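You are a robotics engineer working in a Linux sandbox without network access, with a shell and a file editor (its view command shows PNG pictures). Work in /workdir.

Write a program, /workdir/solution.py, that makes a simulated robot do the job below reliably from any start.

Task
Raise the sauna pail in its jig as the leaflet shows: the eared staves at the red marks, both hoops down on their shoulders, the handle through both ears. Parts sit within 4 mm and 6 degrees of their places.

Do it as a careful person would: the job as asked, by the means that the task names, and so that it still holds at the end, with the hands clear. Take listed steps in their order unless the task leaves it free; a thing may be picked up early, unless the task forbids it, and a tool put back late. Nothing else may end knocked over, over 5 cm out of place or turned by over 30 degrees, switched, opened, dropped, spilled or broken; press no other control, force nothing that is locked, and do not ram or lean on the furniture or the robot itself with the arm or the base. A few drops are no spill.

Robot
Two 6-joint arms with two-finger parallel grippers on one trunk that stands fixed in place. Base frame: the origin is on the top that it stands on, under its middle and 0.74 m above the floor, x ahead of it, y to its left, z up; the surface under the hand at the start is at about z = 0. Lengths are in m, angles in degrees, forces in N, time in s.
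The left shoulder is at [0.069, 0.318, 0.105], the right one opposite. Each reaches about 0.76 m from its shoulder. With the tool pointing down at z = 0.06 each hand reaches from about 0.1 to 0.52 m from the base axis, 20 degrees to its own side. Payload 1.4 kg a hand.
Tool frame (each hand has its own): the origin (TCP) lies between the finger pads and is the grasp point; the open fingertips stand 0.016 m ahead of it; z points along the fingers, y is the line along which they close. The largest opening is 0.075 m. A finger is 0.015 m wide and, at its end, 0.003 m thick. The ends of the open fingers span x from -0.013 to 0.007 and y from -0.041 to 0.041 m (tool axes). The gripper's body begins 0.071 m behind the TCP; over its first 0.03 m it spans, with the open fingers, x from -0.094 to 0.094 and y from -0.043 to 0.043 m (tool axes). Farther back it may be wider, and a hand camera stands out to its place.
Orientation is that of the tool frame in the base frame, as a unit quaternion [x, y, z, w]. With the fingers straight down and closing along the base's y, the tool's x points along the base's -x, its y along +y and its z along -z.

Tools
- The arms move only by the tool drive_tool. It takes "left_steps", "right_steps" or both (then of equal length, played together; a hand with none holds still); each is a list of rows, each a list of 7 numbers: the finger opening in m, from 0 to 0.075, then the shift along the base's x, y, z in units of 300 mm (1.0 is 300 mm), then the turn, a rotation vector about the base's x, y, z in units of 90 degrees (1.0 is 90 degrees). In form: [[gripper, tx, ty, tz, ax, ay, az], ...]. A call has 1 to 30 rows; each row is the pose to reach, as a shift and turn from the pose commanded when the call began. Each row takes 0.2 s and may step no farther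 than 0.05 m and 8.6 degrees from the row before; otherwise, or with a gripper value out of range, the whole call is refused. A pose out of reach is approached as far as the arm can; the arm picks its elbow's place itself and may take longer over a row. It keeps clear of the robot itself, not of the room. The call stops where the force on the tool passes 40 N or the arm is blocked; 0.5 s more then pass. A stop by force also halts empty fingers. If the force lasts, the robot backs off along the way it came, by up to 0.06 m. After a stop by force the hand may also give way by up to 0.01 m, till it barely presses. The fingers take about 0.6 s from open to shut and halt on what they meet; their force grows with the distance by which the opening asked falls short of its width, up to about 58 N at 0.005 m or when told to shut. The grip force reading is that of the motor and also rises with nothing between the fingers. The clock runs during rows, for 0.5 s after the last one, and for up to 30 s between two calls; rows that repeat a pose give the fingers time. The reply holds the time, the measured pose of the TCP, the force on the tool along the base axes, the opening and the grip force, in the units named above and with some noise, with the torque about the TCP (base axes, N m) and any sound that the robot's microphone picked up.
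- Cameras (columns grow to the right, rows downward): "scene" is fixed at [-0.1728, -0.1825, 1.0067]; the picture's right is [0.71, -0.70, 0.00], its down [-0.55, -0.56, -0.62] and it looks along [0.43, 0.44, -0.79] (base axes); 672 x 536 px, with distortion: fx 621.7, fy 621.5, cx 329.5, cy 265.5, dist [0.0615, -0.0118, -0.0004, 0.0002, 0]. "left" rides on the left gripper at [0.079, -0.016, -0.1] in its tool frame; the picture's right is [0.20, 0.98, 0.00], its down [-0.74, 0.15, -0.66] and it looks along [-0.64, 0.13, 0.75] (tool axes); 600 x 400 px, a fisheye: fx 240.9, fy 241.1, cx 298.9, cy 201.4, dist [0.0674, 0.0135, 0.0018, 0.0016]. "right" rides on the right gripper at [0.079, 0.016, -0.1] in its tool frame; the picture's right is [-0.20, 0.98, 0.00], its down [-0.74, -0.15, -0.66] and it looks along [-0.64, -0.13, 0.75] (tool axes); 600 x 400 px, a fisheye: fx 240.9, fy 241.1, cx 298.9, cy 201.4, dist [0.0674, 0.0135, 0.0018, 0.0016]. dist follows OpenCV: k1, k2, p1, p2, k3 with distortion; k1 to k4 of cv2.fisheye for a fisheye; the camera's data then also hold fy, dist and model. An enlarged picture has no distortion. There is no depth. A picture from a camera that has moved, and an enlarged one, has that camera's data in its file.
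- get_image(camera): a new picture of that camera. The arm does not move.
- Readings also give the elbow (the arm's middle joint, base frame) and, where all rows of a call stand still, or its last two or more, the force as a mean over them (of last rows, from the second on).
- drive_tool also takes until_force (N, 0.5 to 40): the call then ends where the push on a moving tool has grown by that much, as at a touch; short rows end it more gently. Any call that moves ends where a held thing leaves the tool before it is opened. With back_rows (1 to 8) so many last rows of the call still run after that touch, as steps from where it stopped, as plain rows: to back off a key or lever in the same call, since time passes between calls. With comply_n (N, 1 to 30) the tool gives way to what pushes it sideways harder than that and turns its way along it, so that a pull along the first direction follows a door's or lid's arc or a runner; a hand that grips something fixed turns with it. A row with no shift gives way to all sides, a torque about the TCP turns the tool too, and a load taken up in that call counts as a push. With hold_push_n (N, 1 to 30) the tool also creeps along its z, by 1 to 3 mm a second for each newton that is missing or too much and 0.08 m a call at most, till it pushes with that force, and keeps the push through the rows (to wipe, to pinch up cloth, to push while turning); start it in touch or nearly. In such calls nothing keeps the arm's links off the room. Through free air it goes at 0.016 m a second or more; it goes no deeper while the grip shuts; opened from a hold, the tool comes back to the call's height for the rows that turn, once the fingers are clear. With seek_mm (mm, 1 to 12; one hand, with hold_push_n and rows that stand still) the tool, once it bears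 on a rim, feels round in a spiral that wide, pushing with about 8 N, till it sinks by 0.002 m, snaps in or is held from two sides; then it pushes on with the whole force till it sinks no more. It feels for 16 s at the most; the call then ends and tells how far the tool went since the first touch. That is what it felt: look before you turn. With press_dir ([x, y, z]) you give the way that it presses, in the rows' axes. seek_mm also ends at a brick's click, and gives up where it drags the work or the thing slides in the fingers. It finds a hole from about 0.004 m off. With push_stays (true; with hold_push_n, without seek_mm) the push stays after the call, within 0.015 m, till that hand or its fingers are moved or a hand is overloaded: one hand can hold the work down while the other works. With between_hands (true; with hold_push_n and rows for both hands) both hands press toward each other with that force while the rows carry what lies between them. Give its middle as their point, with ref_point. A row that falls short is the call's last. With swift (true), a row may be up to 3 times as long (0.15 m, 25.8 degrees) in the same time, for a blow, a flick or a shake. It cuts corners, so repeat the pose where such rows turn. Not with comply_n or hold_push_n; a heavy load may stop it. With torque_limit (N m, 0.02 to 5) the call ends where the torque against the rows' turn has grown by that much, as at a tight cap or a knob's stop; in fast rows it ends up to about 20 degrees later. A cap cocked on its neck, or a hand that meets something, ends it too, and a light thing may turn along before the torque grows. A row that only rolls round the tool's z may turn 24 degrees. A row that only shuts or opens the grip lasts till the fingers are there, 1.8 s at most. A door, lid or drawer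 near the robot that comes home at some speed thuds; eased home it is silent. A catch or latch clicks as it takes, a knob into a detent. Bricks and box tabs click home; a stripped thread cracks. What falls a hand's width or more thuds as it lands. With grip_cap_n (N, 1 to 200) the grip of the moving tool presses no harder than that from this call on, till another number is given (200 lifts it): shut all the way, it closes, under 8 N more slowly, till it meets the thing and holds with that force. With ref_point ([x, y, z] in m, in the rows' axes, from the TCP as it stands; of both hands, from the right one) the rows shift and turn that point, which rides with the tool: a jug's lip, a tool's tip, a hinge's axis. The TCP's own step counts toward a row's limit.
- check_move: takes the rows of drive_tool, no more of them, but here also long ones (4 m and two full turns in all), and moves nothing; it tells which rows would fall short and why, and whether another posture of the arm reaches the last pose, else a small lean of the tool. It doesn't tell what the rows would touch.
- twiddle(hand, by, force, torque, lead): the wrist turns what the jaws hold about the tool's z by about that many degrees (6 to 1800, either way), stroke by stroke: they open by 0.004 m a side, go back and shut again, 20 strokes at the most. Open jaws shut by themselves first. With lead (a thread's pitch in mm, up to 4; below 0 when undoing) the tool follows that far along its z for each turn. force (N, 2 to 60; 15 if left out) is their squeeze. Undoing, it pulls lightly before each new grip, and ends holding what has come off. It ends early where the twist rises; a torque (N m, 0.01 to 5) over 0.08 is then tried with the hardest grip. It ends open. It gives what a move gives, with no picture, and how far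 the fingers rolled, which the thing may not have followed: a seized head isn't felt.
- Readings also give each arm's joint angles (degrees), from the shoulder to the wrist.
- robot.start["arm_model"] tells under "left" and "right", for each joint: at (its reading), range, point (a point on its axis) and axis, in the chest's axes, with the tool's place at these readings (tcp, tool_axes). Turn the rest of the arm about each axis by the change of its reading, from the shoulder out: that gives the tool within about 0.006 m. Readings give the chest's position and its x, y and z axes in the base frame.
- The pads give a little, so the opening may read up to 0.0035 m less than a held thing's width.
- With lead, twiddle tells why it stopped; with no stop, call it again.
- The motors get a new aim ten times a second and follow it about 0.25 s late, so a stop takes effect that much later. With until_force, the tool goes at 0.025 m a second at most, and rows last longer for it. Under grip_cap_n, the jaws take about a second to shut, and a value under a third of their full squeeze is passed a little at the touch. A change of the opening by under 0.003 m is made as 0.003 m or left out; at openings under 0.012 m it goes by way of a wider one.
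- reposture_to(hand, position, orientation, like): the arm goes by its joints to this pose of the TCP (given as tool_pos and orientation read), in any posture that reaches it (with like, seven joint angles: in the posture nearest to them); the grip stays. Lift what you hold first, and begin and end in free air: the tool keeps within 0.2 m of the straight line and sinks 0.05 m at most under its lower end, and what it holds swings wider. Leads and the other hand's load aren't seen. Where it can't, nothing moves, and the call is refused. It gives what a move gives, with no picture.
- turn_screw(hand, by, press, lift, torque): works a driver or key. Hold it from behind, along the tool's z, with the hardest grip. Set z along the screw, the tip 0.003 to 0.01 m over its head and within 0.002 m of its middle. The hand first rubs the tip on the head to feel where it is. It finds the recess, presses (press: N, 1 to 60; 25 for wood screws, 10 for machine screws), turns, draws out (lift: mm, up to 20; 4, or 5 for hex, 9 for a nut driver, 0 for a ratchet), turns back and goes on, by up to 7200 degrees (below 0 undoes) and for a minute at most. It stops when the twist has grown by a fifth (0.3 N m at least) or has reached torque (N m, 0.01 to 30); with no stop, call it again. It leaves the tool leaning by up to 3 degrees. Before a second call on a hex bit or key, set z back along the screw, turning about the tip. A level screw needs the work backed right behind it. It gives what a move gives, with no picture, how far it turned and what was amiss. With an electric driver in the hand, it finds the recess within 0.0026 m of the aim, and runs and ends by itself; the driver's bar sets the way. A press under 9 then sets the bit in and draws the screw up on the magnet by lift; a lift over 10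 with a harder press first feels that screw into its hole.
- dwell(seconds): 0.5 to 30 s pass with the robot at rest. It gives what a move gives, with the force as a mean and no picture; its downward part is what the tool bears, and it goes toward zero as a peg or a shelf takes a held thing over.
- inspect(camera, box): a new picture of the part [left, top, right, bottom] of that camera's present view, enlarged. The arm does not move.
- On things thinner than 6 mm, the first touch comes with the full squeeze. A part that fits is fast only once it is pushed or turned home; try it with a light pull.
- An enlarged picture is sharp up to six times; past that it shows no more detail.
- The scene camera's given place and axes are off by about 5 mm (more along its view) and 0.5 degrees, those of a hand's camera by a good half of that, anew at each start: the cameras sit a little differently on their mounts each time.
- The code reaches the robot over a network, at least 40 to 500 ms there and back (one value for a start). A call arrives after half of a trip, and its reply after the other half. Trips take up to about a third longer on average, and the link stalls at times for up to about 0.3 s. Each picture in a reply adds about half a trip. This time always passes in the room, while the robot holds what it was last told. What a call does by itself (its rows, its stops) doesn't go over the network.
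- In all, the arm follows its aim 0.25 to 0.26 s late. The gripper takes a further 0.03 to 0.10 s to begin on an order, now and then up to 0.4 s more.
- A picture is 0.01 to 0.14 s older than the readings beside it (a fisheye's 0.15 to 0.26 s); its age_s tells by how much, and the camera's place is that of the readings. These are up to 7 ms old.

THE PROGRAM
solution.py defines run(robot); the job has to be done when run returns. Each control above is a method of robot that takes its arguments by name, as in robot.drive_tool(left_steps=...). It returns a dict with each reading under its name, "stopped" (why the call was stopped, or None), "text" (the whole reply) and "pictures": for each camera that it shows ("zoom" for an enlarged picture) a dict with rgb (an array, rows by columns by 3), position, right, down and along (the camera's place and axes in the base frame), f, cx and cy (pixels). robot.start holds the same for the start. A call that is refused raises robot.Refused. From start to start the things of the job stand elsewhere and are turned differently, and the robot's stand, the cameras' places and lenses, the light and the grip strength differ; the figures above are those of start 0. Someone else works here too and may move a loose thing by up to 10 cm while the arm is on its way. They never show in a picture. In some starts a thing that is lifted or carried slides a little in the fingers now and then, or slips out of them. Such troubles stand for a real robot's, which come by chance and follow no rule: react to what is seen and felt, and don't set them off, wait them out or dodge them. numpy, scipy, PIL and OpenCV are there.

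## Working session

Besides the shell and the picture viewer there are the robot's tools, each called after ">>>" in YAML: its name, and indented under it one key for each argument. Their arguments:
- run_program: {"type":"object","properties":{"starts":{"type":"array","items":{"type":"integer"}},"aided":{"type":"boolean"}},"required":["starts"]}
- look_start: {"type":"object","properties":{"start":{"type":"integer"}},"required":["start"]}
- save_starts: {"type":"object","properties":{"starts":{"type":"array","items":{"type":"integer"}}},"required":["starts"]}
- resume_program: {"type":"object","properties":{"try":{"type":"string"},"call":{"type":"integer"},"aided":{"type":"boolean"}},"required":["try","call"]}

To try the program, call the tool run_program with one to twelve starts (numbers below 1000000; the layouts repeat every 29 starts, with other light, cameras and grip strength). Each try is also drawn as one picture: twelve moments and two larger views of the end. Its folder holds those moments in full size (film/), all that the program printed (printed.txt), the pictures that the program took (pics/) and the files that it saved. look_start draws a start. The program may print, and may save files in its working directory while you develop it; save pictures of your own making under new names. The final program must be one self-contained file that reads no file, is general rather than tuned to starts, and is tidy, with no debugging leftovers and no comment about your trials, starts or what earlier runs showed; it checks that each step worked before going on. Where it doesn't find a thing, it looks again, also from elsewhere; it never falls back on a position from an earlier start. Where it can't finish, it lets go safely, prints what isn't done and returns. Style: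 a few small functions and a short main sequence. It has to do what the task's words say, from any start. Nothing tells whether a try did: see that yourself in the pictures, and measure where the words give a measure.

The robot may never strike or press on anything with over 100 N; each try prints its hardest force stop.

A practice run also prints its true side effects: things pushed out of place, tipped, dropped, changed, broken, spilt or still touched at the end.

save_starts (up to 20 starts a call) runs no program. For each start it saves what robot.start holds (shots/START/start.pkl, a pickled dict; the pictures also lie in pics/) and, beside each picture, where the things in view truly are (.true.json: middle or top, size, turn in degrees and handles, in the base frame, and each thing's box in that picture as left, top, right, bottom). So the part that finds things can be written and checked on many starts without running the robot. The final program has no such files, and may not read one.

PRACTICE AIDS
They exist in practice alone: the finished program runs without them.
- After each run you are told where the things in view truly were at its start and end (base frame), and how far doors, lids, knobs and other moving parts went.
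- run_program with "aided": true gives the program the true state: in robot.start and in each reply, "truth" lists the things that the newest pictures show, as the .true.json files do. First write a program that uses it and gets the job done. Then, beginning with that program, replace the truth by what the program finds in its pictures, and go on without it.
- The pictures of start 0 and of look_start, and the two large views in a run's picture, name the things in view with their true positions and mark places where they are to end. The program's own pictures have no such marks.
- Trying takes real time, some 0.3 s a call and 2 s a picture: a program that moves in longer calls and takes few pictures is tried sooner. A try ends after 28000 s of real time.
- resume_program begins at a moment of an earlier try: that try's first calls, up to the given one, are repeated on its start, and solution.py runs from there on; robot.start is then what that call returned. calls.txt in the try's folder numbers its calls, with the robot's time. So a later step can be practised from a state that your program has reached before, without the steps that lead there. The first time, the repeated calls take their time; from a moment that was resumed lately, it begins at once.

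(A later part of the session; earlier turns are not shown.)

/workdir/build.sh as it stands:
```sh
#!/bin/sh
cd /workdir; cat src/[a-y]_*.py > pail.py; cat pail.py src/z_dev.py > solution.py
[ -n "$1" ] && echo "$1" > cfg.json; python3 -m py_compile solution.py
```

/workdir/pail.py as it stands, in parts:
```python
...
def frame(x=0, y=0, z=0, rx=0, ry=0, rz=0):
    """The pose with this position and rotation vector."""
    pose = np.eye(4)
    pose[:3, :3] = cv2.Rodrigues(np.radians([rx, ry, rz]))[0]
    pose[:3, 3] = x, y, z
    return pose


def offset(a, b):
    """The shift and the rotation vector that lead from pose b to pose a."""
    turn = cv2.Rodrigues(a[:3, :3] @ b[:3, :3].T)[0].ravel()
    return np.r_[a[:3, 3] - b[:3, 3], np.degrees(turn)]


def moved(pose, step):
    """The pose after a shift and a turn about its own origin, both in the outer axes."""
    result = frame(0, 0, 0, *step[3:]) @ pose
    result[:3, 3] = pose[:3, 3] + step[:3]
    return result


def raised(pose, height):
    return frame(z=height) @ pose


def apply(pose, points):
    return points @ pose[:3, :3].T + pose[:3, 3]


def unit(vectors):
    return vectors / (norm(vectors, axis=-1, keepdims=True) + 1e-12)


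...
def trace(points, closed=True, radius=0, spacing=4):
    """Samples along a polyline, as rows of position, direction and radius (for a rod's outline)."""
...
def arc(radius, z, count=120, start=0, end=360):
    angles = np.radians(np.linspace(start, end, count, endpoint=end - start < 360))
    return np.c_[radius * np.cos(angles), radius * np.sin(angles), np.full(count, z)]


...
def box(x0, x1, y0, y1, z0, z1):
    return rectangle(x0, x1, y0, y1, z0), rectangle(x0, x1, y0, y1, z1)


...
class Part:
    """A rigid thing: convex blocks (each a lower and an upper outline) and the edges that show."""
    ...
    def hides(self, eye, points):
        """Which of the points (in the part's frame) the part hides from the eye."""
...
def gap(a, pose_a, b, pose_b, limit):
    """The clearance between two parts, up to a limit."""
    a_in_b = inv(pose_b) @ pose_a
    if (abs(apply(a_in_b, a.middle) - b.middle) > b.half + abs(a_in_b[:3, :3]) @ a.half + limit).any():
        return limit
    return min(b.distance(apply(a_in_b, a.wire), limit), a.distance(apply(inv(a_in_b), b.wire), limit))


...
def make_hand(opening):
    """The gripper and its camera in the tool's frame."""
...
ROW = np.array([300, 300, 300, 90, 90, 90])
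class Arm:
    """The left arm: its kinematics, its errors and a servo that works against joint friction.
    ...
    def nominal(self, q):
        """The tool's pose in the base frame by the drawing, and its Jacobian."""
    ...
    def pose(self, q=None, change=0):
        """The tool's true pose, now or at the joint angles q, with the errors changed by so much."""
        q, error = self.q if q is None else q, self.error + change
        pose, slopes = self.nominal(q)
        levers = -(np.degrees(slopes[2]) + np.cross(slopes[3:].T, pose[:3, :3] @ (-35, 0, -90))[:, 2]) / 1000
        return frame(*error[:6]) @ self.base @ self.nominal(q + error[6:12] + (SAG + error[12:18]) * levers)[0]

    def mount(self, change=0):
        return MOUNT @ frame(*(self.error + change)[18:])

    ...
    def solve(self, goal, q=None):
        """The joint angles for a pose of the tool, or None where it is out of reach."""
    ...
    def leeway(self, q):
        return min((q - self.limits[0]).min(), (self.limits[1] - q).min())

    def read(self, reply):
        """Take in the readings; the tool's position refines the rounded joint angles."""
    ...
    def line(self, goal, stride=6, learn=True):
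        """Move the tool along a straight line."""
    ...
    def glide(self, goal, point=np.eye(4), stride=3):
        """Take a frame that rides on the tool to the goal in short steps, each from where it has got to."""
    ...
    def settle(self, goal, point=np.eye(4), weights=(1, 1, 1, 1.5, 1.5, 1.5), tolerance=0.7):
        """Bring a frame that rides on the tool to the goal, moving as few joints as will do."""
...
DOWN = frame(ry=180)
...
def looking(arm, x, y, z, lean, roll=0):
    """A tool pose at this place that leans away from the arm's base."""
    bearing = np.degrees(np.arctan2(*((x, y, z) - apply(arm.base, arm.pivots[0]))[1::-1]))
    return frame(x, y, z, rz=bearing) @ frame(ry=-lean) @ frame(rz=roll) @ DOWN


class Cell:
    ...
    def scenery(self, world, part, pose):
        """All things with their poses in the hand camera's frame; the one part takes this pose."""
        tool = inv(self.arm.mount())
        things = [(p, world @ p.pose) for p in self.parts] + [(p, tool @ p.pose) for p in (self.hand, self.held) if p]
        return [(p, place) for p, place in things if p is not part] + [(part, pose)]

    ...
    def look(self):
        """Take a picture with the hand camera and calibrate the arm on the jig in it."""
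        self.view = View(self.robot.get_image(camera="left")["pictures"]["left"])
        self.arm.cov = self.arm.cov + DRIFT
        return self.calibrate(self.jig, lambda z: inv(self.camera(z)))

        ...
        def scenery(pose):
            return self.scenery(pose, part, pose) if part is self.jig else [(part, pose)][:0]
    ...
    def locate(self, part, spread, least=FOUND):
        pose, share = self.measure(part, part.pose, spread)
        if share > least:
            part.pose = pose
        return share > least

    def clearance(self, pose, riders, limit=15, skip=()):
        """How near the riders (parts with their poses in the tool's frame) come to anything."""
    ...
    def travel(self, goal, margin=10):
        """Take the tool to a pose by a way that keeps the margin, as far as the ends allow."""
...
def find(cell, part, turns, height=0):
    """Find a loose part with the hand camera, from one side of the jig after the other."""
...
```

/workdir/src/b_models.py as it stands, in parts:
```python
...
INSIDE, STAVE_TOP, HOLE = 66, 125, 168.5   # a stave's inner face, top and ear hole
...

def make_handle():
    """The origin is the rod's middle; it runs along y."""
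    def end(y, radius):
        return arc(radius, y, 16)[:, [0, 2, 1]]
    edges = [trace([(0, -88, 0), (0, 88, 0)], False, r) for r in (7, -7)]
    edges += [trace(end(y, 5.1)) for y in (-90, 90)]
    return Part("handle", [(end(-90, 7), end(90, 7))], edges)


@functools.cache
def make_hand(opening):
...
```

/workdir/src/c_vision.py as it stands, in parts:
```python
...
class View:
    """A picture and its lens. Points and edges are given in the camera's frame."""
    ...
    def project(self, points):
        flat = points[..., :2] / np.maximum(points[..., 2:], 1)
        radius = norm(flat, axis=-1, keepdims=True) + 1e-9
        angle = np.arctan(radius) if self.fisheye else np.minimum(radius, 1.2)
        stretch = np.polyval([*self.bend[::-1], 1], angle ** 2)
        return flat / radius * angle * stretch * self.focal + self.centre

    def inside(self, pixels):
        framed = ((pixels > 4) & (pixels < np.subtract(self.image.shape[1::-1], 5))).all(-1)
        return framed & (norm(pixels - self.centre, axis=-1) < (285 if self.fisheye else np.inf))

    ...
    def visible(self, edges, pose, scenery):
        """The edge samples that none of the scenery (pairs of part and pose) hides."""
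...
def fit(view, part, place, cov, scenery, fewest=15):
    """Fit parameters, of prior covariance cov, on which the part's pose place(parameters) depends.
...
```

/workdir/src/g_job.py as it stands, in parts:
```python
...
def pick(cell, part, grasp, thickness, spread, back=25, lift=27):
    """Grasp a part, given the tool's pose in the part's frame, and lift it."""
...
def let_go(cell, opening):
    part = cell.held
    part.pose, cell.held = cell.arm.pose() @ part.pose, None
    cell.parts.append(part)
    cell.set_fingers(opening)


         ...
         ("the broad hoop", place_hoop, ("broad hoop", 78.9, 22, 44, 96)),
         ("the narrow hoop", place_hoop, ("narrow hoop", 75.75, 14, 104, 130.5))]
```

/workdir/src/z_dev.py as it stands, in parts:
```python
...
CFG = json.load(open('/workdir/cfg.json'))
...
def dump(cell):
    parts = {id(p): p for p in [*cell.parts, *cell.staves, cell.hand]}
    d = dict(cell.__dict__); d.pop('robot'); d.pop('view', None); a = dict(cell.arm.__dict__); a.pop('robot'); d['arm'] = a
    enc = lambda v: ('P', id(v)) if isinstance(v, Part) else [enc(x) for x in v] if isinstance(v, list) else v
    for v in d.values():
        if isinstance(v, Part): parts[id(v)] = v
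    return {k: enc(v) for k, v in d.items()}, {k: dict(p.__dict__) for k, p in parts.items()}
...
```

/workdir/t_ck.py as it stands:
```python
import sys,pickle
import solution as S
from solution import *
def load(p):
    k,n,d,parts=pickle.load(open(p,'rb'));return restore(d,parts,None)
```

View /workdir/start0/pics/000_scene.png

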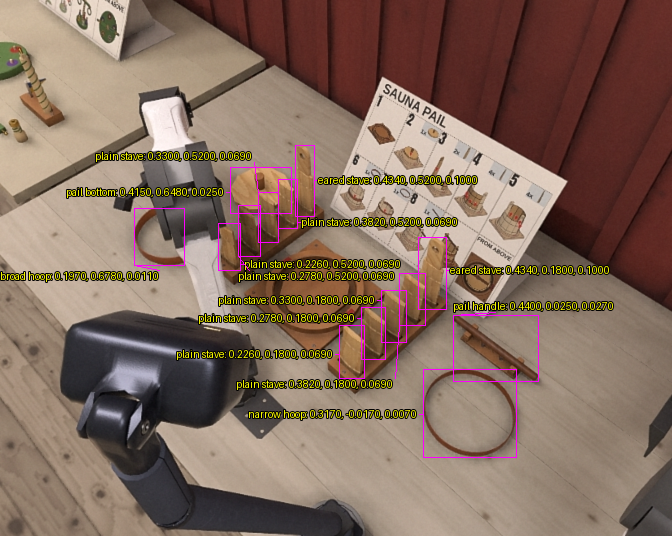

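```bash
cd /workdir; cat > t_h1.py <<'E'
from t_ck import *
c=load('runs/021_start10/ck14.pkl');a=c.arm
print(a.limits, a.base, a.pivots[0])
for lean in (10,20,30,40):
  for tilt in (-15,0,10,20):
    g=frame(y=7)@frame(ry=-lean)@frame(z=4,rz=-90)@DOWN@frame(ry=tilt)
    out=[]
    for p in (frame(140,-415,27),frame(140,-415,70),frame(0,-265,180.5),frame(0,-180,180.5),frame(0,-90,180.5),frame(0,-120,180.5)):
        q=a.solve(p@g)
        out.append('  --  ' if q is None else '%4.0f/%4.1f'%(a.leeway(q),c.clearance(p@g,[(make_hand(14),np.eye(4))],30)))
    print(lean,tilt,out,g[:3,2], a.solve(frame(0,-180,180.5)@g))
import pickle
s=pickle.load(open('shots/10/start.pkl','rb'));print(s['arm_model']['right'],s['right_tool_pos'],s['right_orientation'],s['right_joint angles'])
import glob,json
for f in sorted(glob.glob('shots/*/start.pkl')):
    s=pickle.load(open(f,'rb'));print(f.split('/')[1],s['right_tool_pos'],s['left_tool_pos'],s['arm_model']['left']['point'][0],s['arm_model']['right']['point'][0],s['chest position'])
E
python3 t_h1.py
```

```text
[[-148.  -88.    2.  -88.    2. -118.]
 [ 173.  118.  175.   88.  178.  118.]] [[   1.     -0.     -0.   -308.41]
 [   0.      1.     -0.   -346.4 ]
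 [   0.      0.      1.     -0.77]
 [   0.      0.      0.      1.  ]] [ 60.1 300.1  64.1]
10 -15 ['  29/12.7', '  17/30.0', '  17/30.0', '  14/30.0', '   9/ 0.9', '  11/23.9'] [ 0.17 -0.26 -0.95] [ 31.06  -8.61  98.94  73.69  83.3  -61.81]
10 0 ['  --  ', '  --  ', '   4/30.0', '   7/30.0', '   8/ 5.5', '   8/30.0'] [ 0.17 -0.   -0.98] [ 39.04  -0.95  92.72  80.59  97.44 -54.12]
10 10 ['  --  ', '  --  ', '  --  ', '   2/30.0', '   6/ 2.8', '   5/28.5'] [ 0.17  0.17 -0.97] [ 43.16   5.02  88.67  86.04 105.35 -48.81]
10 20 ['  --  ', '  --  ', '  --  ', '  --  ', '   2/ 0.3', '  --  '] [ 0.16  0.34 -0.93] None
20 -15 ['  44/11.6', '  35/30.0', '  26/30.0', '  24/30.0', '  18/ 0.9', '  20/23.8'] [ 0.33 -0.26 -0.91] [ 34.98 -16.67 107.79  64.27  89.74 -59.97]
20 0 ['  18/12.3', '  --  ', '  13/30.0', '  16/30.0', '  17/ 5.5', '  17/30.0'] [ 0.34 -0.   -0.94] [ 43.14  -7.95 101.29  71.86 104.67 -51.3 ]
20 10 ['  --  ', '  --  ', '   4/30.0', '  10/30.0', '  14/ 2.6', '  13/28.3'] [ 0.34  0.17 -0.93] [ 47.01  -1.14  96.77  78.03 112.63 -45.19]
20 20 ['  --  ', '  --  ', '  --  ', '   3/30.0', '  10/ 0.3', '   8/23.7'] [ 0.32  0.34 -0.88] [ 49.78   6.18  92.22  84.97 119.13 -38.69]
30 -15 ['  59/11.0', '  50/30.0', '  35/30.0', '  33/30.0', '  28/ 0.9', '  30/23.8'] [ 0.48 -0.26 -0.84] [ 39.54 -24.2  116.61  54.98  97.23 -58.8 ]
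30 0 ['  36/11.6', '  26/30.0', '  22/30.0', '  25/30.0', '  26/ 5.5', '  26/30.0'] [ 0.5  -0.   -0.87] [ 47.68 -14.25 109.73  63.28 112.84 -49.04]
30 10 ['  11/10.9', '  --  ', '  11/30.0', '  18/30.0', '  23/ 2.7', '  21/28.5'] [ 0.49  0.17 -0.85] [ 51.14  -6.53 104.67  70.25 120.73 -41.95]
30 20 ['  --  ', '  --  ', '  --  ', '  10/30.0', '  18/ 0.3', '  15/24.2'] [ 0.47  0.34 -0.81] [ 53.35   1.74  99.36  78.28 126.86 -34.28]
40 -15 ['  67/10.8', '  65/30.0', '  44/30.0', '  42/30.0', '  37/ 1.1', '  39/23.8'] [ 0.62 -0.26 -0.74] [ 44.63 -31.1  125.43  45.6  105.64 -58.59]
40 0 ['  51/11.4', '  42/30.0', '  30/30.0', '  33/30.0', '  35/ 5.5', '  35/30.0'] [ 0.64 -0.   -0.77] [ 52.46 -19.75 118.09  54.53 121.79 -47.63]
40 10 ['  31/10.7', '  21/30.0', '  19/30.0', '  26/30.0', '  31/ 2.8', '  29/27.7'] [ 0.63  0.17 -0.75] [ 55.36 -11.05 112.4   62.44 129.51 -39.3 ]
40 20 ['  --  ', '  --  ', '   6/30.0', '  16/30.0', '  26/ 0.3', '  23/24.1'] [ 0.6   0.34 -0.72] [ 56.9   -1.8  106.2   71.84 135.19 -30.08]
{'at': [0.4, 25.88, 0.0, 73.54, 81.6, 89.27, 0.74], 'range': [[-148.0, 173.0], [-88.0, 118.0], [0.0, 0.0], [2.0, 175.0], [-88.0, 88.0], [2.0, 178.0], [-118.0, 118.0]], 'point': [[0.06, -0.3, -0.0409], [0.08, -0.2998, 0.0], [0.08, -0.2998, 0.0], [0.1952, -0.299, 0.2376], [0.4467, -0.2973, 0.2566], [0.4849, -0.297, 0.182], [0.4448, -0.2969, 0.1474]], 'axis': [[0.0, 0.0, 1.0], [-0.007, 1.0, 0.0], [0.0, 0.0, 0.0], [-0.007, 1.0, 0.0], [-0.007, 1.0, 0.0], [-0.9998, -0.007, 0.0178], [-0.0179, 0.0125, -0.9998]], 'slides': [False, False, False, False, False, False, False], 'tcp': [0.3985, -0.295, 0.0172], 'tool_axes': [[-0.9998, 0.0059, 0.0179], [0.0061, 0.9999, 0.0124], [-0.0179, 0.0125, -0.9998]]} [0.3985, -0.2949, 0.1223] [0.003, 1.0, 0.006, -0.009] [0.4, 25.9, 0.0, 73.5,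 81.6, 89.3, 0.7]
0 [0.3984, -0.2947, 0.1222] [0.1864, 0.6268, 0.1138] [0.06, 0.3, -0.0409] [0.06, -0.3, -0.0409] [-0.0001, -0.0, 0.1048]
10 [0.3985, -0.2949, 0.1223] [0.1902, 0.6265, 0.1155] [0.06, 0.3, -0.0409] [0.06, -0.3, -0.0409] [0.0001, 0.0001, 0.105]
11 [0.3975, -0.2953, 0.1224] [0.1855, 0.6288, 0.1168] [0.06, 0.3, -0.0409] [0.06, -0.3, -0.0409] [-0.0001, 0.0001, 0.1052]
12 [0.3981, -0.2951, 0.122] [0.3976, 0.2931, 0.1057] [0.06, 0.3, -0.0409] [0.06, -0.3, -0.0409] [-0.0001, 0.0002, 0.1049]
14 [0.3986, -0.2949, 0.1217] [0.1863, 0.6288, 0.1164] [0.06, 0.3, -0.0409] [0.06, -0.3, -0.0409] [0.0001, -0.0001, 0.105]
15 [0.3978, -0.295, 0.1226] [0.1881, 0.6272, 0.118] [0.06, 0.3, -0.0409] [0.06, -0.3, -0.0409] [0.0, -0.0, 0.105]
16 [0.3978, -0.2948, 0.1222] [0.1862, 0.628, 0.1169] [0.06, 0.3, -0.0409] [0.06, -0.3, -0.0409] [0.0, -0.0, 0.105]
18 [0.3985, -0.2955, 0.1223] [0.1879, 0.6289, 0.1097] [0.06, 0.3, -0.0409] [0.06, -0.3, -0.0409] [-0.0, -0.0001, 0.1052]
2 [0.3981, -0.2952, 0.1221] [0.1863, 0.6285, 0.1167] [0.06, 0.3, -0.0409] [0.06, -0.3, -0.0409] [0.0, -0.0001, 0.1049]
20 [0.3974, -0.2946, 0.1223] [0.1864, 0.6292, 0.1202] [0.06, 0.3, -0.0409] [0.06, -0.3, -0.0409] [-0.0, -0.0, 0.1049]
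21 [0.398, -0.2946, 0.1222] [0.1854, 0.6286, 0.1165] [0.06, 0.3, -0.0409] [0.06, -0.3, -0.0409] [-0.0001, 0.0, 0.105]
22 [0.3983, -0.2954, 0.1215] [0.1836, 0.625, 0.1033] [0.06, 0.3, -0.0409] [0.06, -0.3, -0.0409] [-0.0002, 0.0001, 0.105]
23 [0.3983, -0.295, 0.1218] [0.1899, 0.6267, 0.1152] [0.06, 0.3, -0.0409] [0.06, -0.3, -0.0409] [-0.0001, -0.0, 0.1049]
24 [0.398, -0.2952, 0.1218] [0.1843, 0.6244, 0.1126] [0.06, 0.3, -0.0409] [0.06, -0.3, -0.0409] [0.0, 0.0001, 0.1049]
25 [0.3982, -0.2951, 0.1222] [0.1861, 0.6287, 0.1171] [0.06, 0.3, -0.0409] [0.06, -0.3, -0.0409] [-0.0003, 0.0002, 0.105]
26 [0.3974, -0.2955, 0.1223] [0.1885, 0.6263, 0.1143] [0.06, 0.3, -0.0409] [0.06, -0.3, -0.0409] [0.0, -0.0001, 0.1051]
28 [0.3979, -0.2945, 0.1222] [0.1889, 0.6267, 0.1151] [0.06, 0.3, -0.0409] [0.06, -0.3, -0.0409] [0.0002, -0.0, 0.1051]
3 [0.3982, -0.2951, 0.1224] [0.1852, 0.6292, 0.1166] [0.06, 0.3, -0.0409] [0.06, -0.3, -0.0409] [0.0001, 0.0001, 0.105]
30 [0.398, -0.2951, 0.1221] [0.1866, 0.6238, 0.1129] [0.06, 0.3, -0.0409] [0.06, -0.3, -0.0409] [-0.0001, 0.0001, 0.105]
33 [0.3981, -0.2951, 0.122] [0.1894, 0.6275, 0.1078] [0.06, 0.3, -0.0409] [0.06, -0.3, -0.0409] [0.0001, -0.0, 0.105]
42 [0.3972, -0.2949, 0.1219] [0.1837, 0.6241, 0.1093] [0.06, 0.3, -0.0409] [0.06, -0.3, -0.0409] [-0.0, 0.0, 0.1051]
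5 [0.398, -0.2956, 0.1223] [0.1837, 0.6244, 0.1116] [0.06, 0.3, -0.0409] [0.06, -0.3, -0.0409] [0.0, -0.0, 0.1051]
6 [0.3982, -0.2949, 0.1219] [0.1861, 0.6284, 0.1166] [0.06, 0.3, -0.0409] [0.06, -0.3, -0.0409] [0.0002, 0.0001, 0.1051]
7 [0.3986, -0.2951, 0.1225] [0.1881, 0.6268, 0.0957] [0.06, 0.3, -0.0409] [0.06, -0.3, -0.0409] [0.0003, -0.0001, 0.1051]
8 [0.3979, -0.2947, 0.1222] [0.1857, 0.6287, 0.1171] [0.06, 0.3, -0.0409] [0.06, -0.3, -0.0409] [-0.0001, 0.0001, 0.1048]
9 [0.3979, -0.2949, 0.1222] [0.1864, 0.6227, 0.1128] [0.06, 0.3, -0.0409] [0.06, -0.3, -0.0409] [-0.0001, 0.0001, 0.105]
```

```bash
cd /workdir; cat > t_h2.py <<'E'
from t_ck import *
import pickle,copy,types
c=load('runs/021_start10/ck14.pkl');L=c.arm
s=pickle.load(open('shots/10/start.pkl','rb'))
s2=dict(s);s2['arm_model']={'left':s['arm_model']['right']}
for k in s:
    if k.startswith('right_'): s2['left_'+k[6:]]=s[k]
a=Arm(types.SimpleNamespace(start=s2),L.base)
v=View(s['pictures']['right']);M=inv(a.tool)@v.stated;print(M)
hand=Part('h',[box(-96, 8, -43, 43, -101, -65)]+[box(-50,5,y0,y1,-65,16) for y0,y1 in((37,60),(-60,-37))])
T=np.array([(0,-90,180),(0,-70,202),(0,70,180),(0,-200,180),(0,-80,50),(0,-170,28),(100,-100,12),(-100,-100,12),(100,100,12),(158,-135,28),(-98,-205,28)],float)
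for cam in ((160,-340,265),(140,-340,265),(120,-360,280)):
 for lean in (25,40):
  for roll in (20,40,60,80):
    t=np.array(cam)+(60,50,-90.)
    for _ in range(8):
        p=looking(a,*t,lean,roll); t=t+np.array(cam)-(p@M)[:3,3]
    q=a.solve(p);C=p@M
    px=v.project(apply(inv(C),T)); vis=v.inside(px)&~hand.hides(M[:3,3],apply(inv(p),T))
    print(cam,lean,roll,t.round(),None if q is None else (q.round(),round(a.leeway(q))),vis.astype(int),px[0].round(),px[2].round())
E
python3 t_h2.py
```

```text
Traceback (most recent call last):
  File "/workdir/t_h2.py", line 9, in <module>
    v=View(s['pictures']['right']);M=inv(a.tool)@v.stated;print(M)
  File "/workdir/solution.py", line 863, in view_init
    _view_init(s, p); s.rgb = p['rgb']; s.n = REC.n; s.ov = None
                                              ^^^^^
AttributeError: 'NoneType' object has no attribute 'n'
```

```bash
cd /workdir; cat >> t_ck.py <<'E'

import types
S.REC=types.SimpleNamespace(n=0); S.CFG.update(keep=0,overlay=0)
E
python3 t_h2.py
```

```text
[[  -0.2    -0.74   -0.64   78.4 ]
 [   0.98   -0.15   -0.13   15.79]
 [  -0.     -0.66    0.75 -100.32]
 [   0.      0.      0.      1.  ]]
(160, -340, 265) 25 20 [ 242. -260.  207.] None [0 0 0 0 0 0 1 0 1 1 0] [655. 161.] [602. 216.]
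(160, -340, 265) 25 40 [ 215. -241.  204.] None [1 1 1 0 1 1 1 0 1 1 0] [557. 247.] [503. 280.]
(160, -340, 265) 25 60 [ 184. -234.  196.] None [1 1 0 1 1 1 0 1 0 1 1] [462. 296.] [408. 314.]
(160, -340, 265) 25 80 [ 156. -239.  186.] None [0 0 0 0 0 1 1 0 1 1 1] [371. 320.] [317. 325.]
(160, -340, 265) 40 20 [ 251. -253.  239.] None [0 0 0 0 0 0 0 0 1 1 0] [679. 141.] [612. 187.]
(160, -340, 265) 40 40 [ 224. -233.  233.] None [1 1 1 0 1 0 1 0 1 1 0] [578. 233.] [518. 255.]
(160, -340, 265) 40 60 [ 195. -224.  222.] None [1 1 0 1 1 1 1 1 0 1 0] [483. 285.] [426. 292.]
(160, -340, 265) 40 80 [ 168. -226.  207.] None [0 0 0 1 0 1 0 1 1 1 1] [393. 313.] [339. 307.]
(140, -340, 265) 25 20 [ 220. -258.  207.] None [0 0 1 0 0 0 1 0 1 1 0] [626. 171.] [581. 222.]
(140, -340, 265) 25 40 [ 192. -240.  204.] None [1 1 1 0 1 1 1 1 0 1 0] [532. 248.] [484. 281.]
(140, -340, 265) 25 60 [ 161. -234.  196.] None [0 0 0 1 1 1 1 1 1 1 1] [439. 292.] [390. 310.]
(140, -340, 265) 25 80 [ 133. -239.  186.] None [0 0 0 0 0 0 1 0 1 1 1] [351. 311.] [300. 318.]
(140, -340, 265) 40 20 [ 229. -251.  239.] None [0 0 0 0 0 0 1 0 1 1 0] [646. 146.] [589. 189.]
(140, -340, 265) 40 40 [ 201. -232.  233.] None [1 1 1 0 1 0 1 0 1 1 0] [552. 229.] [498. 251.]
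(140, -340, 265) 40 60 [ 171. -223.  222.] None [0 0 0 1 1 1 1 1 0 1 0] [462. 276.] [410. 284.]
(140, -340, 265) 40 80 [ 145. -226.  207.] None [0 0 1 0 0 1 1 1 1 1 1] [375. 300.] [325. 296.]
(120, -360, 280) 25 20 [ 201. -278.  222.] None [0 0 1 0 1 0 1 0 1 1 0] [594. 171.] [563. 219.]
(120, -360, 280) 25 40 [ 172. -260.  219.] None [1 1 0 1 1 1 1 1 0 1 0] [505. 241.] [469. 274.]
(120, -360, 280) 25 60 [ 141. -254.  211.] None [0 0 0 1 0 1 1 1 1 1 1] [417. 279.] [377. 301.]
(120, -360, 280) 25 80 [ 112. -259.  201.] None [1 0 0 0 1 0 1 0 1 1 1] [332. 295.] [290. 306.]
(120, -360, 280) 40 20 [ 209. -271.  254.] None [0 0 1 0 0 0 1 0 1 1 0] [613. 140.] [572. 183.]
(120, -360, 280) 40 40 [ 181. -252.  248.] None [1 1 1 0 1 0 1 0 1 1 0] [527. 216.] [485. 242.]
(120, -360, 280) 40 60 [ 151. -243.  237.] None [0 0 0 1 1 1 1 1 0 1 0] [443. 259.] [399. 273.]
(120, -360, 280) 40 80 [ 125. -246.  222.] None [1 1 1 0 0 1 1 1 1 1 1] [361. 280.] [317. 283.]
```

```bash
cd /workdir; cat > t_h2.py <<'E'
from t_ck import *
import pickle,copy,types
c=load('runs/021_start10/ck14.pkl');L=c.arm
s=pickle.load(open('shots/10/start.pkl','rb'))
s2=dict(s);s2['arm_model']={'left':s['arm_model']['right']}
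for k in s:
    if k.startswith('right_'): s2['left_'+k[6:]]=s[k]
a=Arm(types.SimpleNamespace(start=s2),L.base)
v=View(s['pictures']['right']);M=inv(a.tool)@v.stated
hand=make_hand(75); hand=Part('h',[box(-96, 8, -45, 45, -101, -60)]+[box(-50,8,y0,y1,-65,18) for y0,y1 in((35,62),(-62,-35))])
T=np.array([(0,-90,180),(0,-70,202),(0,70,180),(0,-200,180),(0,-80,50),(0,-170,28),(100,-100,12),(-100,-100,12),(100,100,12),(158,-135,28),(-98,-205,28)],float)
for cam in ((140,-330,265),(110,-360,290)):
 for az in (55,70,85):
  for lean in (55,70,85):
   for roll in (0,30,60,90):
    R=frame(rz=az)@frame(ry=-lean)@frame(rz=roll)@DOWN
    p=R.copy();p[:3,3]=np.array(cam)-(R@M)[:3,3]
    q=a.zero
    st=a.pose(q);d=offset(p,st)
    for i in range(1,11):
        q=a.solve(moved(st,d*i/10),q) if q is not None else None
    C=p@M
    px=v.project(apply(inv(C),T)); vis=v.inside(px)&~hand.hides(M[:3,3],apply(inv(p),T))
    if q is not None and vis[:4].all(): print(cam,az,lean,roll,p[:3,3].round(),(q.round(),round(a.leeway(q))),vis.astype(int),px[0].round(),px[2].round(), round(c.clearance(p,[(hand,np.eye(4))],100)))
E
python3 t_h2.py
```

```text
(140, -330, 265) 70 85 60 [ 119. -211.  309.] (array([ 47.,  12.,  93., -11.,  67., -62.]), 56) [1 1 1 1 1 0 0 0 1 0 0] [483. 168.] [432. 143.] 99
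(140, -330, 265) 85 55 90 [  70. -232.  220.] (array([  47.,   13.,   90.,   28.,   59., -114.]), 4) [1 1 1 1 1 1 1 0 1 1 0] [276. 179.] [234. 151.] 100
(140, -330, 265) 85 70 30 [ 125. -208.  302.] (array([ 41.,  30.,  52.,  34.,  49., -48.]), 47) [1 1 1 1 0 0 0 0 0 0 0] [444.  85.] [389.  94.] 100
(140, -330, 265) 85 85 60 [  89. -221.  309.] (array([ 43.,  10.,  96., -10.,  48., -64.]), 46) [1 1 1 1 1 0 0 0 0 0 0] [442. 113.] [392.  89.] 100
(110, -360, 290) 70 55 30 [ 129. -233.  295.] (array([ 45.,  43.,  18.,  66.,  69., -45.]), 16) [1 1 1 1 1 0 0 0 1 0 0] [450. 126.] [411. 149.] 100
(110, -360, 290) 70 55 90 [  68. -247.  245.] (array([  51.,    7.,   92.,   26.,   75., -101.]), 17) [1 1 1 1 0 1 1 0 1 1 1] [304. 195.] [263. 183.] 100
(110, -360, 290) 70 85 60 [  89. -241.  334.] (array([ 47.,   3.,  98.,  -7.,  67., -62.]), 56) [1 1 1 1 1 0 0 0 1 0 0] [475. 128.] [429. 118.] 100
(110, -360, 290) 85 55 30 [  96. -233.  295.] (array([ 44.,  39.,  25.,  69.,  57., -56.]), 19) [1 1 1 1 1 0 0 1 1 0 0] [388. 113.] [349. 134.] 100
(110, -360, 290) 85 55 60 [  60. -243.  276.] (array([ 47.,  15.,  70.,  46.,  60., -84.]), 34) [1 1 1 1 1 1 0 1 1 0 1] [334. 141.] [291. 143.] 100
(110, -360, 290) 85 55 90 [  40. -262.  245.] (array([  47.,    3.,   95.,   32.,   60., -114.]), 4) [1 1 1 1 1 1 1 0 1 0 0] [275. 143.] [235. 127.] 100
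(110, -360, 290) 85 70 30 [  95. -238.  327.] (array([ 41.,  20.,  60.,  36.,  49., -48.]), 47) [1 1 1 1 0 0 0 0 0 0 0] [414.  57.] [372.  75.] 100
(110, -360, 290) 85 70 60 [  60. -243.  305.] (array([ 45.,   6.,  86.,  22.,  53., -76.]), 42) [1 1 1 1 1 1 0 1 1 0 1] [381. 105.] [336. 102.] 100
(110, -360, 290) 85 85 60 [  59. -251.  334.] (array([ 43.,   0., 101.,  -5.,  48., -65.]), 46) [1 1 1 1 1 0 0 0 0 0 0] [435.  73.] [388.  64.] 100
(110, -360, 290) 85 85 90 [  41. -252.  297.] (array([ 45.,  -3., 118., -19.,  50., -94.]), 24) [1 1 1 1 1 1 1 1 1 0 1] [390. 127.] [355. 100.] 100
```

```bash
cd /workdir; cat > t_h3.py <<'E'
exec(open('t_h2.py').read().split('for cam in')[0])
g=frame(y=7)@frame(ry=-30)@frame(z=4,rz=-90)@DOWN
lh=make_hand(14)
LP=[frame(0,y,180.5)@g for y in (-265,-180,-90)]
rng=np.random.default_rng(1);res=[]
for it in range(60000):
    q=rng.uniform([10,-20,30,-40,25,-100],[50,60,130,70,120,100])
    p=a.base@a.nominal(q)[0];C=p@M;e=C[:3,3]
    if not(60<e[0]<220 and -520<e[1]<-300 and 120<e[2]<380) or p[2,3]<90: continue
    X=apply(inv(C),T);px=v.project(X); vis=v.inside(px)&(X[:,2]>50)&~hand.hides(M[:3,3],apply(inv(p),T))
    if not vis[:4].all() or vis.sum()<9: continue
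    r=norm(px[:4]-v.centre,axis=1).max()
    if r>215: continue
    cl=min(gap(lh,l,hand,p,150) for l in LP)
    if cl<70: continue
    res.append((vis.sum(),round(cl),round(a.leeway(q)),round(r),e.round().tolist(),p[:3,3].round().tolist(),q.round().tolist(),offset(p,DOWN)[3:].round().tolist(),vis.astype(int).tolist()))
res.sort(key=lambda r:-(r[0]*10+min(r[2],30)+min(r[1],100)/5))
for r in res[:25]: print(r)
E
python3 t_h3.py
```

```text
(np.int64(11), 95, 32, 171, [194.0, -486.0, 181.0], [200.0, -360.0, 207.0], [20.0, 36.0, 53.0, 55.0, 34.0, -59.0], [44.0, -55.0, 87.0], [1, 1, 1, 1, 1, 1, 1, 1, 1, 1, 1])
(np.int64(10), 103, 35, 198, [213.0, -481.0, 334.0], [186.0, -359.0, 364.0], [21.0, 22.0, 52.0, 47.0, 37.0, -75.0], [22.0, -86.0, 108.0], [1, 1, 1, 1, 1, 1, 1, 1, 1, 0, 1])
(np.int64(10), 106, 32, 187, [213.0, -469.0, 194.0], [212.0, -347.0, 231.0], [21.0, 30.0, 63.0, 37.0, 34.0, -57.0], [40.0, -67.0, 91.0], [1, 1, 1, 1, 1, 1, 1, 1, 1, 1, 0])
(np.int64(10), 123, 30, 210, [220.0, -475.0, 173.0], [234.0, -352.0, 206.0], [19.0, 46.0, 38.0, 55.0, 32.0, -51.0], [48.0, -56.0, 81.0], [1, 1, 1, 1, 1, 1, 1, 1, 1, 1, 0])
(np.int64(10), 87, 30, 186, [200.0, -445.0, 346.0], [169.0, -321.0, 359.0], [29.0, 28.0, 38.0, 58.0, 46.0, -80.0], [17.0, -80.0, 115.0], [1, 1, 1, 1, 1, 1, 1, 1, 1, 0, 1])
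(np.int64(10), 78, 35, 184, [164.0, -489.0, 178.0], [182.0, -368.0, 218.0], [20.0, 18.0, 85.0, 23.0, 37.0, -46.0], [40.0, -66.0, 82.0], [1, 1, 1, 1, 1, 1, 1, 1, 1, 1, 0])
(np.int64(10), 77, 42, 207, [187.0, -489.0, 357.0], [161.0, -368.0, 389.0], [25.0, -0.0, 93.0, 2.0, 47.0, -76.0], [-5.0, -107.0, 107.0], [1, 1, 1, 1, 1, 1, 1, 1, 1, 1, 0])
(np.int64(10), 72, 38, 198, [127.0, -490.0, 191.0], [173.0, -371.0, 181.0], [26.0, 27.0, 66.0, 50.0, 58.0, -41.0], [28.0, -42.0, 73.0], [1, 1, 1, 1, 1, 1, 1, 1, 1, 1, 0])
(np.int64(10), 79, 26, 203, [113.0, -518.0, 319.0], [151.0, -396.0, 328.0], [25.0, 18.0, 50.0, 62.0, 58.0, -50.0], [21.0, -59.0, 82.0], [1, 1, 1, 1, 1, 1, 1, 1, 1, 1, 0])
(np.int64(9), 108, 32, 213, [212.0, -507.0, 313.0], [199.0, -385.0, 353.0], [17.0, 19.0, 61.0, 38.0, 34.0, -66.0], [25.0, -85.0, 99.0], [1, 1, 1, 1, 1, 1, 1, 1, 1, 0, 0])
(np.int64(10), 91, 19, 209, [145.0, -484.0, 183.0], [187.0, -363.0, 170.0], [23.0, 45.0, 39.0, 69.0, 48.0, -39.0], [39.0, -33.0, 68.0], [1, 1, 1, 1, 1, 1, 1, 1, 1, 1, 0])
(np.int64(9), 88, 26, 212, [141.0, -482.0, 364.0], [151.0, -355.0, 376.0], [30.0, 22.0, 39.0, 62.0, 60.0, -63.0], [13.0, -71.0, 97.0], [1, 1, 1, 1, 1, 1, 1, 1, 1, 0, 0])
(np.int64(9), 70, 28, 210, [70.0, -517.0, 185.0], [138.0, -411.0, 163.0], [15.0, 32.0, 68.0, 60.0, 37.0, -16.0], [54.0, -20.0, 39.0], [1, 1, 1, 1, 1, 1, 1, 0, 1, 1, 0])
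(np.int64(9), 89, 20, 200, [141.0, -479.0, 173.0], [179.0, -356.0, 173.0], [21.0, 46.0, 40.0, 68.0, 38.0, -37.0], [51.0, -33.0, 65.0], [1, 1, 1, 1, 1, 1, 1, 0, 1, 1, 0])
```

```bash
cd /workdir; cat > t_h4.py <<'E'
exec(open('t_h2.py').read().split('for cam in')[0])
g=frame(y=7)@frame(ry=-30)@frame(z=4,rz=-90)@DOWN
lh=make_hand(14)
LP=[frame(0,y,180.5)@g for y in (-265,-180,-90)]
for t in ((180,-370,195),(170,-380,210)):
 for az in (60,70,80):
  for lean in (45,55,65):
   for roll in (0,15,30):
    p=frame(*t,rz=az)@frame(ry=-lean)@frame(rz=roll)@DOWN
    q=a.zero;st=a.pose(q);d=offset(p,st);lw=99
    for i in range(1,11):
        q=a.solve(moved(st,d*i/10),q) if q is not None else None
        if q is not None and i>2: lw=min(lw,a.leeway(q))
    C=p@M
    px=v.project(apply(inv(C),T)); vis=v.inside(px)&~hand.hides(M[:3,3],apply(inv(p),T))
    if q is not None and vis.sum()>9 and vis[:4].all(): print(t,az,lean,roll,C[:3,3].round(),q.round(),round(lw),vis.astype(int),px[0].round(),px[2].round(), round(min(gap(lh,l,hand,p,150) for l in LP)))
E
python3 t_h4.py
```

```text
(180, -370, 195) 60 45 15 [ 121. -483.  209.] [ 29.  25.  65.  48.  68. -38.] 16 [1 1 1 1 1 1 1 1 1 1 0] [496. 203.] [473. 209.] 72
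(180, -370, 195) 60 65 30 [ 141. -489.  169.] [ 26.  10. 100.   9.  60. -46.] 27 [1 1 1 1 1 1 1 1 1 1 0] [467. 205.] [445. 194.] 63
(180, -370, 195) 70 45 0 [ 122. -483.  210.] [ 26.  32.  54.  58.  60. -34.] 14 [1 1 1 1 1 1 1 1 1 1 0] [493. 168.] [471. 178.] 75
(180, -370, 195) 70 55 15 [ 141. -492.  187.] [ 25.  21.  77.  37.  54. -45.] 20 [1 1 1 1 1 1 1 1 1 1 0] [461. 182.] [437. 182.] 72
(180, -370, 195) 70 65 15 [ 142. -489.  165.] [ 23.  15.  91.  17.  48. -40.] 24 [1 1 1 1 1 1 1 1 1 1 0] [465. 160.] [441. 154.] 70
(180, -370, 195) 80 45 0 [ 143. -492.  210.] [ 25.  39.  42.  69.  54. -45.] 13 [1 1 1 1 1 1 1 1 1 1 1] [457. 176.] [435. 185.] 79
(180, -370, 195) 80 55 0 [ 142. -492.  188.] [ 22.  29.  63.  50.  46. -42.] 17 [1 1 1 1 1 1 1 1 1 1 0] [454. 150.] [430. 154.] 79
(180, -370, 195) 80 65 0 [ 143. -489.  166.] [ 20.  23.  78.  31.  38. -36.] 20 [1 1 1 1 1 1 1 1 1 1 0] [451. 123.] [427. 123.] 79
(170, -380, 210) 60 45 15 [ 111. -493.  224.] [ 28.  23.  66.  51.  68. -39.] 15 [1 1 1 1 1 1 1 1 1 1 0] [487. 194.] [467. 202.] 63
(170, -380, 210) 60 65 30 [ 131. -499.  184.] [ 26.   7. 100.  12.  59. -46.] 26 [1 1 1 1 1 1 1 1 1 1 0] [464. 193.] [443. 186.] 55
(170, -380, 210) 70 45 0 [ 112. -493.  225.] [ 25.  29.  55.  60.  60. -35.] 13 [1 1 1 1 1 1 1 1 1 1 0] [483. 160.] [465. 172.] 71
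(170, -380, 210) 70 55 15 [ 131. -502.  202.] [ 24.  18.  77.  40.  54. -46.] 19 [1 1 1 1 1 1 1 1 1 1 0] [454. 173.] [432. 175.] 66
(170, -380, 210) 70 65 15 [ 132. -499.  180.] [ 22.  12.  91.  21.  47. -40.] 23 [1 1 1 1 1 1 1 1 1 1 0] [458. 150.] [436. 147.] 64
(170, -380, 210) 80 45 0 [ 133. -502.  225.] [ 24.  36.  42.  72.  54. -46.] 12 [1 1 1 1 1 1 1 1 1 1 1] [448. 169.] [428. 180.] 73
(170, -380, 210) 80 55 0 [ 132. -502.  203.] [ 21.  27.  63.  53.  45. -43.] 16 [1 1 1 1 1 1 1 1 1 1 0] [445. 142.] [424. 149.] 72
(170, -380, 210) 80 65 15 [ 153. -504.  180.] [ 20.  18.  82.  32.  38. -52.] 22 [1 1 1 1 1 1 1 1 1 1 1] [424. 145.] [400. 142.] 71
```

```bash
cd /workdir; python3 - <<'E'
import re
p='src/b_models.py';s=open(p).read()
a=s.index('def make_handle');b=s.index('@functools.cache')
s=s[:a]+'''def make_handle():
    """The origin is the middle of the near end; the rod runs along y."""
    def end(y, radius):
        return arc(radius, y, 16)[:, [0, 2, 1]]
    edges = [trace([(0, 2, 0), (0, 178, 0)], False, r, spacing=2) for r in (7, -7)]
    edges += [trace(end(y, 5.1), spacing=1) for y in (0, 180)]
    return Part("handle", [(end(0, 6.9), end(180, 6.9))], edges)


'''+s[b:]
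open(p,'w').write(s)
p='src/g_job.py';s=open(p).read()
a=s.index('STEPS = ')
s=s[:a]+'''def move_right_hand(cell, goal):
    start, step = cell.right, offset(inv(cell.arm.base) @ goal, cell.right)
    count = int(max(norm(step[:3]) / 20, norm(step[3:]) / 6)) + 1
    reply = cell.robot.drive_tool(right_steps=[[0.075, *(step / ROW * min(1, i / count)).tolist()] for i in range(1, count + 3)])
    cell.right = moved(start, step)


def align(view, camera, part, spread, others):
    change, _, share = fit(view, part, lambda z: inv(camera @ frame(*z)) @ part.pose, np.diag(np.square(spread)),
                           lambda pose: [(p, pose @ inv(part.pose) @ place) for p, place in others])
    return camera @ frame(*change), share


def watch(cell, wide, camera, ear):
    arm, handle = cell.arm, cell.held
    cell.look()
    world = inv(cell.camera())
    seen = inv(arm.mount()) @ cell.grip
    change, cov, share = fit(cell.view, handle, lambda z: seen @ frame(*z), np.diag(np.square((1, 1, 1.5, 1.5, 0.01, 1.5))),
                             lambda pose: cell.scenery(world, handle, pose))
    guess = cell.grip @ frame(*change)
    cov = cov + np.diag(np.square((0.5, 1, 0.7, 0.3, 0.01, 0.15)))
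    u, v = wide.project(apply(inv(camera) @ ear.pose, np.array([3.5, 0, HOLE - 10])))
    close = View(cell.robot.inspect(camera="right", box=[int(u - 45), int(v - 45), int(u + 45), int(v + 45)])["pictures"]["zoom"])
    turn = inv(wide.stated) @ close.stated
    turn[:3, 3] = 0
    others = [(p, p.pose) for p in cell.parts] + [(p, arm.pose() @ p.pose) for p in (cell.hand, handle)]
    eye, share = align(close, camera @ turn, ear, (0.1, 0.1, 0.1, 0.5, 0.5, 0.3), others)
    seen = inv(eye) @ arm.pose() @ guess
    change, cov, share = fit(close, handle, lambda z: seen @ frame(*z), cov,
                             lambda pose: [(p, pose if p is handle else inv(eye) @ place) for p, place in others])
    handle.pose = guess @ frame(*change)
    tip = apply(arm.pose() @ handle.pose, np.array([0, 180, 0]))
    print("tip", tip, "left only", apply(arm.pose() @ guess, np.array([0, 180, 0])), "grip only", apply(arm.pose() @ cell.grip, np.array([0, 180, 0])), offset(arm.pose() @ handle.pose, np.eye(4)), arm.force)


def place_handle(cell):
    arm, handle = cell.arm, make_handle()
    ears = cell.staves[9], cell.staves[4]
    for x, y, z, lean, roll in ((-90, 0, 250, 45, 170), (-40, -150, 230, 30, 90)):
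        try:
            cell.travel(looking(arm, x, y, z, lean, roll), 20)
        except Trouble as e:
            print(e)
            continue
        cell.look()
        for ear in ears:
            cell.locate(ear, (1, 1, 0.5, 0.5, 1, 2))
            print("hole", apply(ear.pose, np.array([3.5, 0, HOLE])))
    holes = [apply(ear.pose, np.array([3.5, 0, HOLE])) for ear in ears]
    along = unit(holes[1] - holes[0])
    axis = frame(*np.mean(holes, axis=0), *np.degrees(np.cross((0, 1, 0), along)))
    find(cell, handle, range(-30, 31, 5), 27)
    print(offset(handle.pose, np.eye(4)))
    grasp = frame(y=7, ry=-30) @ frame(z=4, rz=-90) @ DOWN
    pick(cell, handle, grasp, 14, (3, 3, 1, 0.3, 0.01, 2), 30, 40)
    print("in hand", offset(inv(handle.pose), grasp))
    cell.travel(axis @ frame(y=-268) @ inv(handle.pose), 12)
    cell.right = frame(398, -295, 122) @ DOWN
    move_right_hand(cell, raised(arm.base @ cell.right, 50))
    move_right_hand(cell, frame(185, -370, 205, rz=72) @ frame(ry=-55) @ frame(rz=10) @ DOWN)
    wide = View(cell.robot.get_image(camera="right")["pictures"]["right"])
    others = [(p, p.pose) for p in cell.parts] + [(p, arm.pose() @ p.pose) for p in (cell.hand, handle)]
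    camera, share = align(wide, arm.base @ wide.stated, cell.jig, (8, 8, 8, 3, 3, 3), others)
    tip = frame(y=180)
    for y, ear, exact in ((-80, 0, 1), (-76, 0, 1), (-55, 0, 0), (0, 0, 0), (55, 1, 1), (62, 1, 1), (80, 1, 0), (90, 1, 1)):
        watch(cell, wide, camera, ears[ear])
        arm.glide(axis @ frame(y=y), handle.pose @ tip)
        if exact:
            arm.settle(axis @ frame(y=y), handle.pose @ tip, (1, 0.5, 1, 2, 0.3, 2), 0.7)
    watch(cell, wide, camera, ears[1])
    let_go(cell, 26)
    arm.line(frame(y=-25) @ arm.pose())
    cell.look()
    cell.locate(handle, (1, 2, 1, 0.5, 0.01, 0.5))
    print("free", offset(handle.pose @ frame(y=90), axis))


'''+s[a:].replace('130.5))]','130.5)),\n         ("the handle", place_handle, ())]')
open(p,'w').write(s)
E
./build.sh '{"keep":1,"resume":"/workdir/runs/021_start10/ck14.pkl"}'; cat > t_h5.py <<'E'
from t_ck import *
c=load('runs/021_start10/ck14.pkl');a=c.arm
import pickle
s=pickle.load(open('shots/10/start.pkl','rb'));v=View(s['pictures']['left']);c.view=v
hand=make_hand(6)
ears=c.staves[9],c.staves[4];hoops=c.parts[-2:]
print([p.name for p in c.parts])
rng=np.random.default_rng(0);res=[]
for it in range(2500):
    x,y,z,lean,roll=rng.uniform([-150,-260,120,0,-110],[60,260,300,60,110]).round(-1)
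    p=looking(a,x,y,z,lean,roll);q=a.solve(p)
    if q is None or a.leeway(q)<8 or c.clearance(p,[(hand,np.eye(4))],30)<30: continue
    C=p@a.mount();W=inv(C);c.hand=hand
    n=[]
    for part in (c.jig,*ears,*hoops):
        e=part.edges
        if part in ears: e=e[e[:,2]>140]
        n.append(len(v.visible(e,W@part.pose,c.scenery(W,part,W@part.pose))))
    res.append(((x,y,z,lean,roll),C[:3,3].round(),n))
pickle.dump(res,open('v/views.pkl','wb'))
for side in (-1,0,1):
    r=[r for r in res if (side==0 and abs(r[1][1])<60) or r[1][1]*side>120]
    r.sort(key=lambda r:-min(np.array(r[2])/(250,50,50,80,120)))
    for k in r[:8]: print(side,[int(i) for i in k[0]],k[1],k[2])
E
python3 t_h5.py
```

```text
['jig', 'leaflet', 'shoulder', 'bottom', 'eared stave', 'eared stave', 'plain stave', 'plain stave', 'plain stave', 'plain stave', 'plain stave', 'plain stave', 'plain stave', 'plain stave', 'broad hoop', 'narrow hoop']
-1 [50, -180, 300, 50, 70] [ -62. -217.  357.] [634, 51, 51, 169, 171]
-1 [-30, -200, 290, 40, 70] [-137. -222.  361.] [828, 51, 51, 175, 183]
-1 [30, -170, 210, 30, 60] [ -68. -210.  287.] [684, 51, 51, 168, 169]
-1 [-20, -140, 220, 50, 50] [-143. -166.  257.] [607, 51, 51, 163, 173]
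-1 [0, -160, 280, 50, 60] [-118. -190.  327.] [664, 51, 51, 169, 179]
-1 [-130, -170, 260, 40, 60] [-245. -161.  323.] [849, 51, 51, 170, 182]
-1 [-20, -250, 200, 30, 60] [-126. -258.  277.] [665, 51, 51, 176, 180]
-1 [-20, -180, 220, 20, 60] [-110. -216.  308.] [746, 51, 51, 174, 179]
0 [-90, -10, 280, 50, -70] [-209.   33.  314.] [490, 51, 51, 93, 155]
0 [-100, 40, 190, 20, 20] [-165.  -47.  263.] [440, 51, 51, 106, 160]
0 [-100, -10, 260, 40, -20] [-227.  -29.  288.] [681, 51, 51, 96, 177]
0 [-90, 20, 260, 50, -90] [-203.   58.  314.] [777, 50, 51, 157, 163]
0 [50, 100, 230, 20, 110] [ 84.  40. 341.] [611, 51, 51, 105, 109]
0 [50, 110, 300, 30, 110] [ 69.  42. 410.] [738, 51, 51, 111, 106]
0 [-60, -20, 290, 50, -90] [-159.   46.  344.] [441, 51, 42, 108, 128]
0 [-70, 40, 240, 30, -10] [-178.  -15.  289.] [608, 51, 49, 64, 158]
1 [50, 180, 240, 30, -90] [-50. 203. 321.] [692, 51, 51, 157, 158]
1 [-80, 160, 220, 30, -70] [-189.  135.  288.] [742, 51, 51, 166, 167]
1 [50, 140, 250, 30, -90] [-47. 172. 331.] [748, 51, 51, 147, 153]
1 [20, 210, 240, 30, -90] [-82. 222. 321.] [678, 51, 51, 161, 162]
1 [-10, 220, 230, 20, -80] [-108.  223.  317.] [680, 51, 51, 163, 162]
1 [-100, 180, 230, 20, -90] [-194.  181.  321.] [734, 51, 50, 171, 172]
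1 [50, 190, 280, 40, -110] [-44. 217. 367.] [746, 49, 51, 161, 164]
1 [-70, 250, 190, 20, -90] [-164.  247.  281.] [659, 51, 49, 168, 163]
```

```bash
cd /workdir; sed -i 's/((-90, 0, 250, 45, 170), (-40, -150, 230, 30, 90))/((-80, 160, 220, 30, -70), (-20, -160, 220, 40, 60))/' src/g_job.py; sed -i '/print("      glide"/d' src/d_arm.py; ./build.sh
```

```text
(no output)
```

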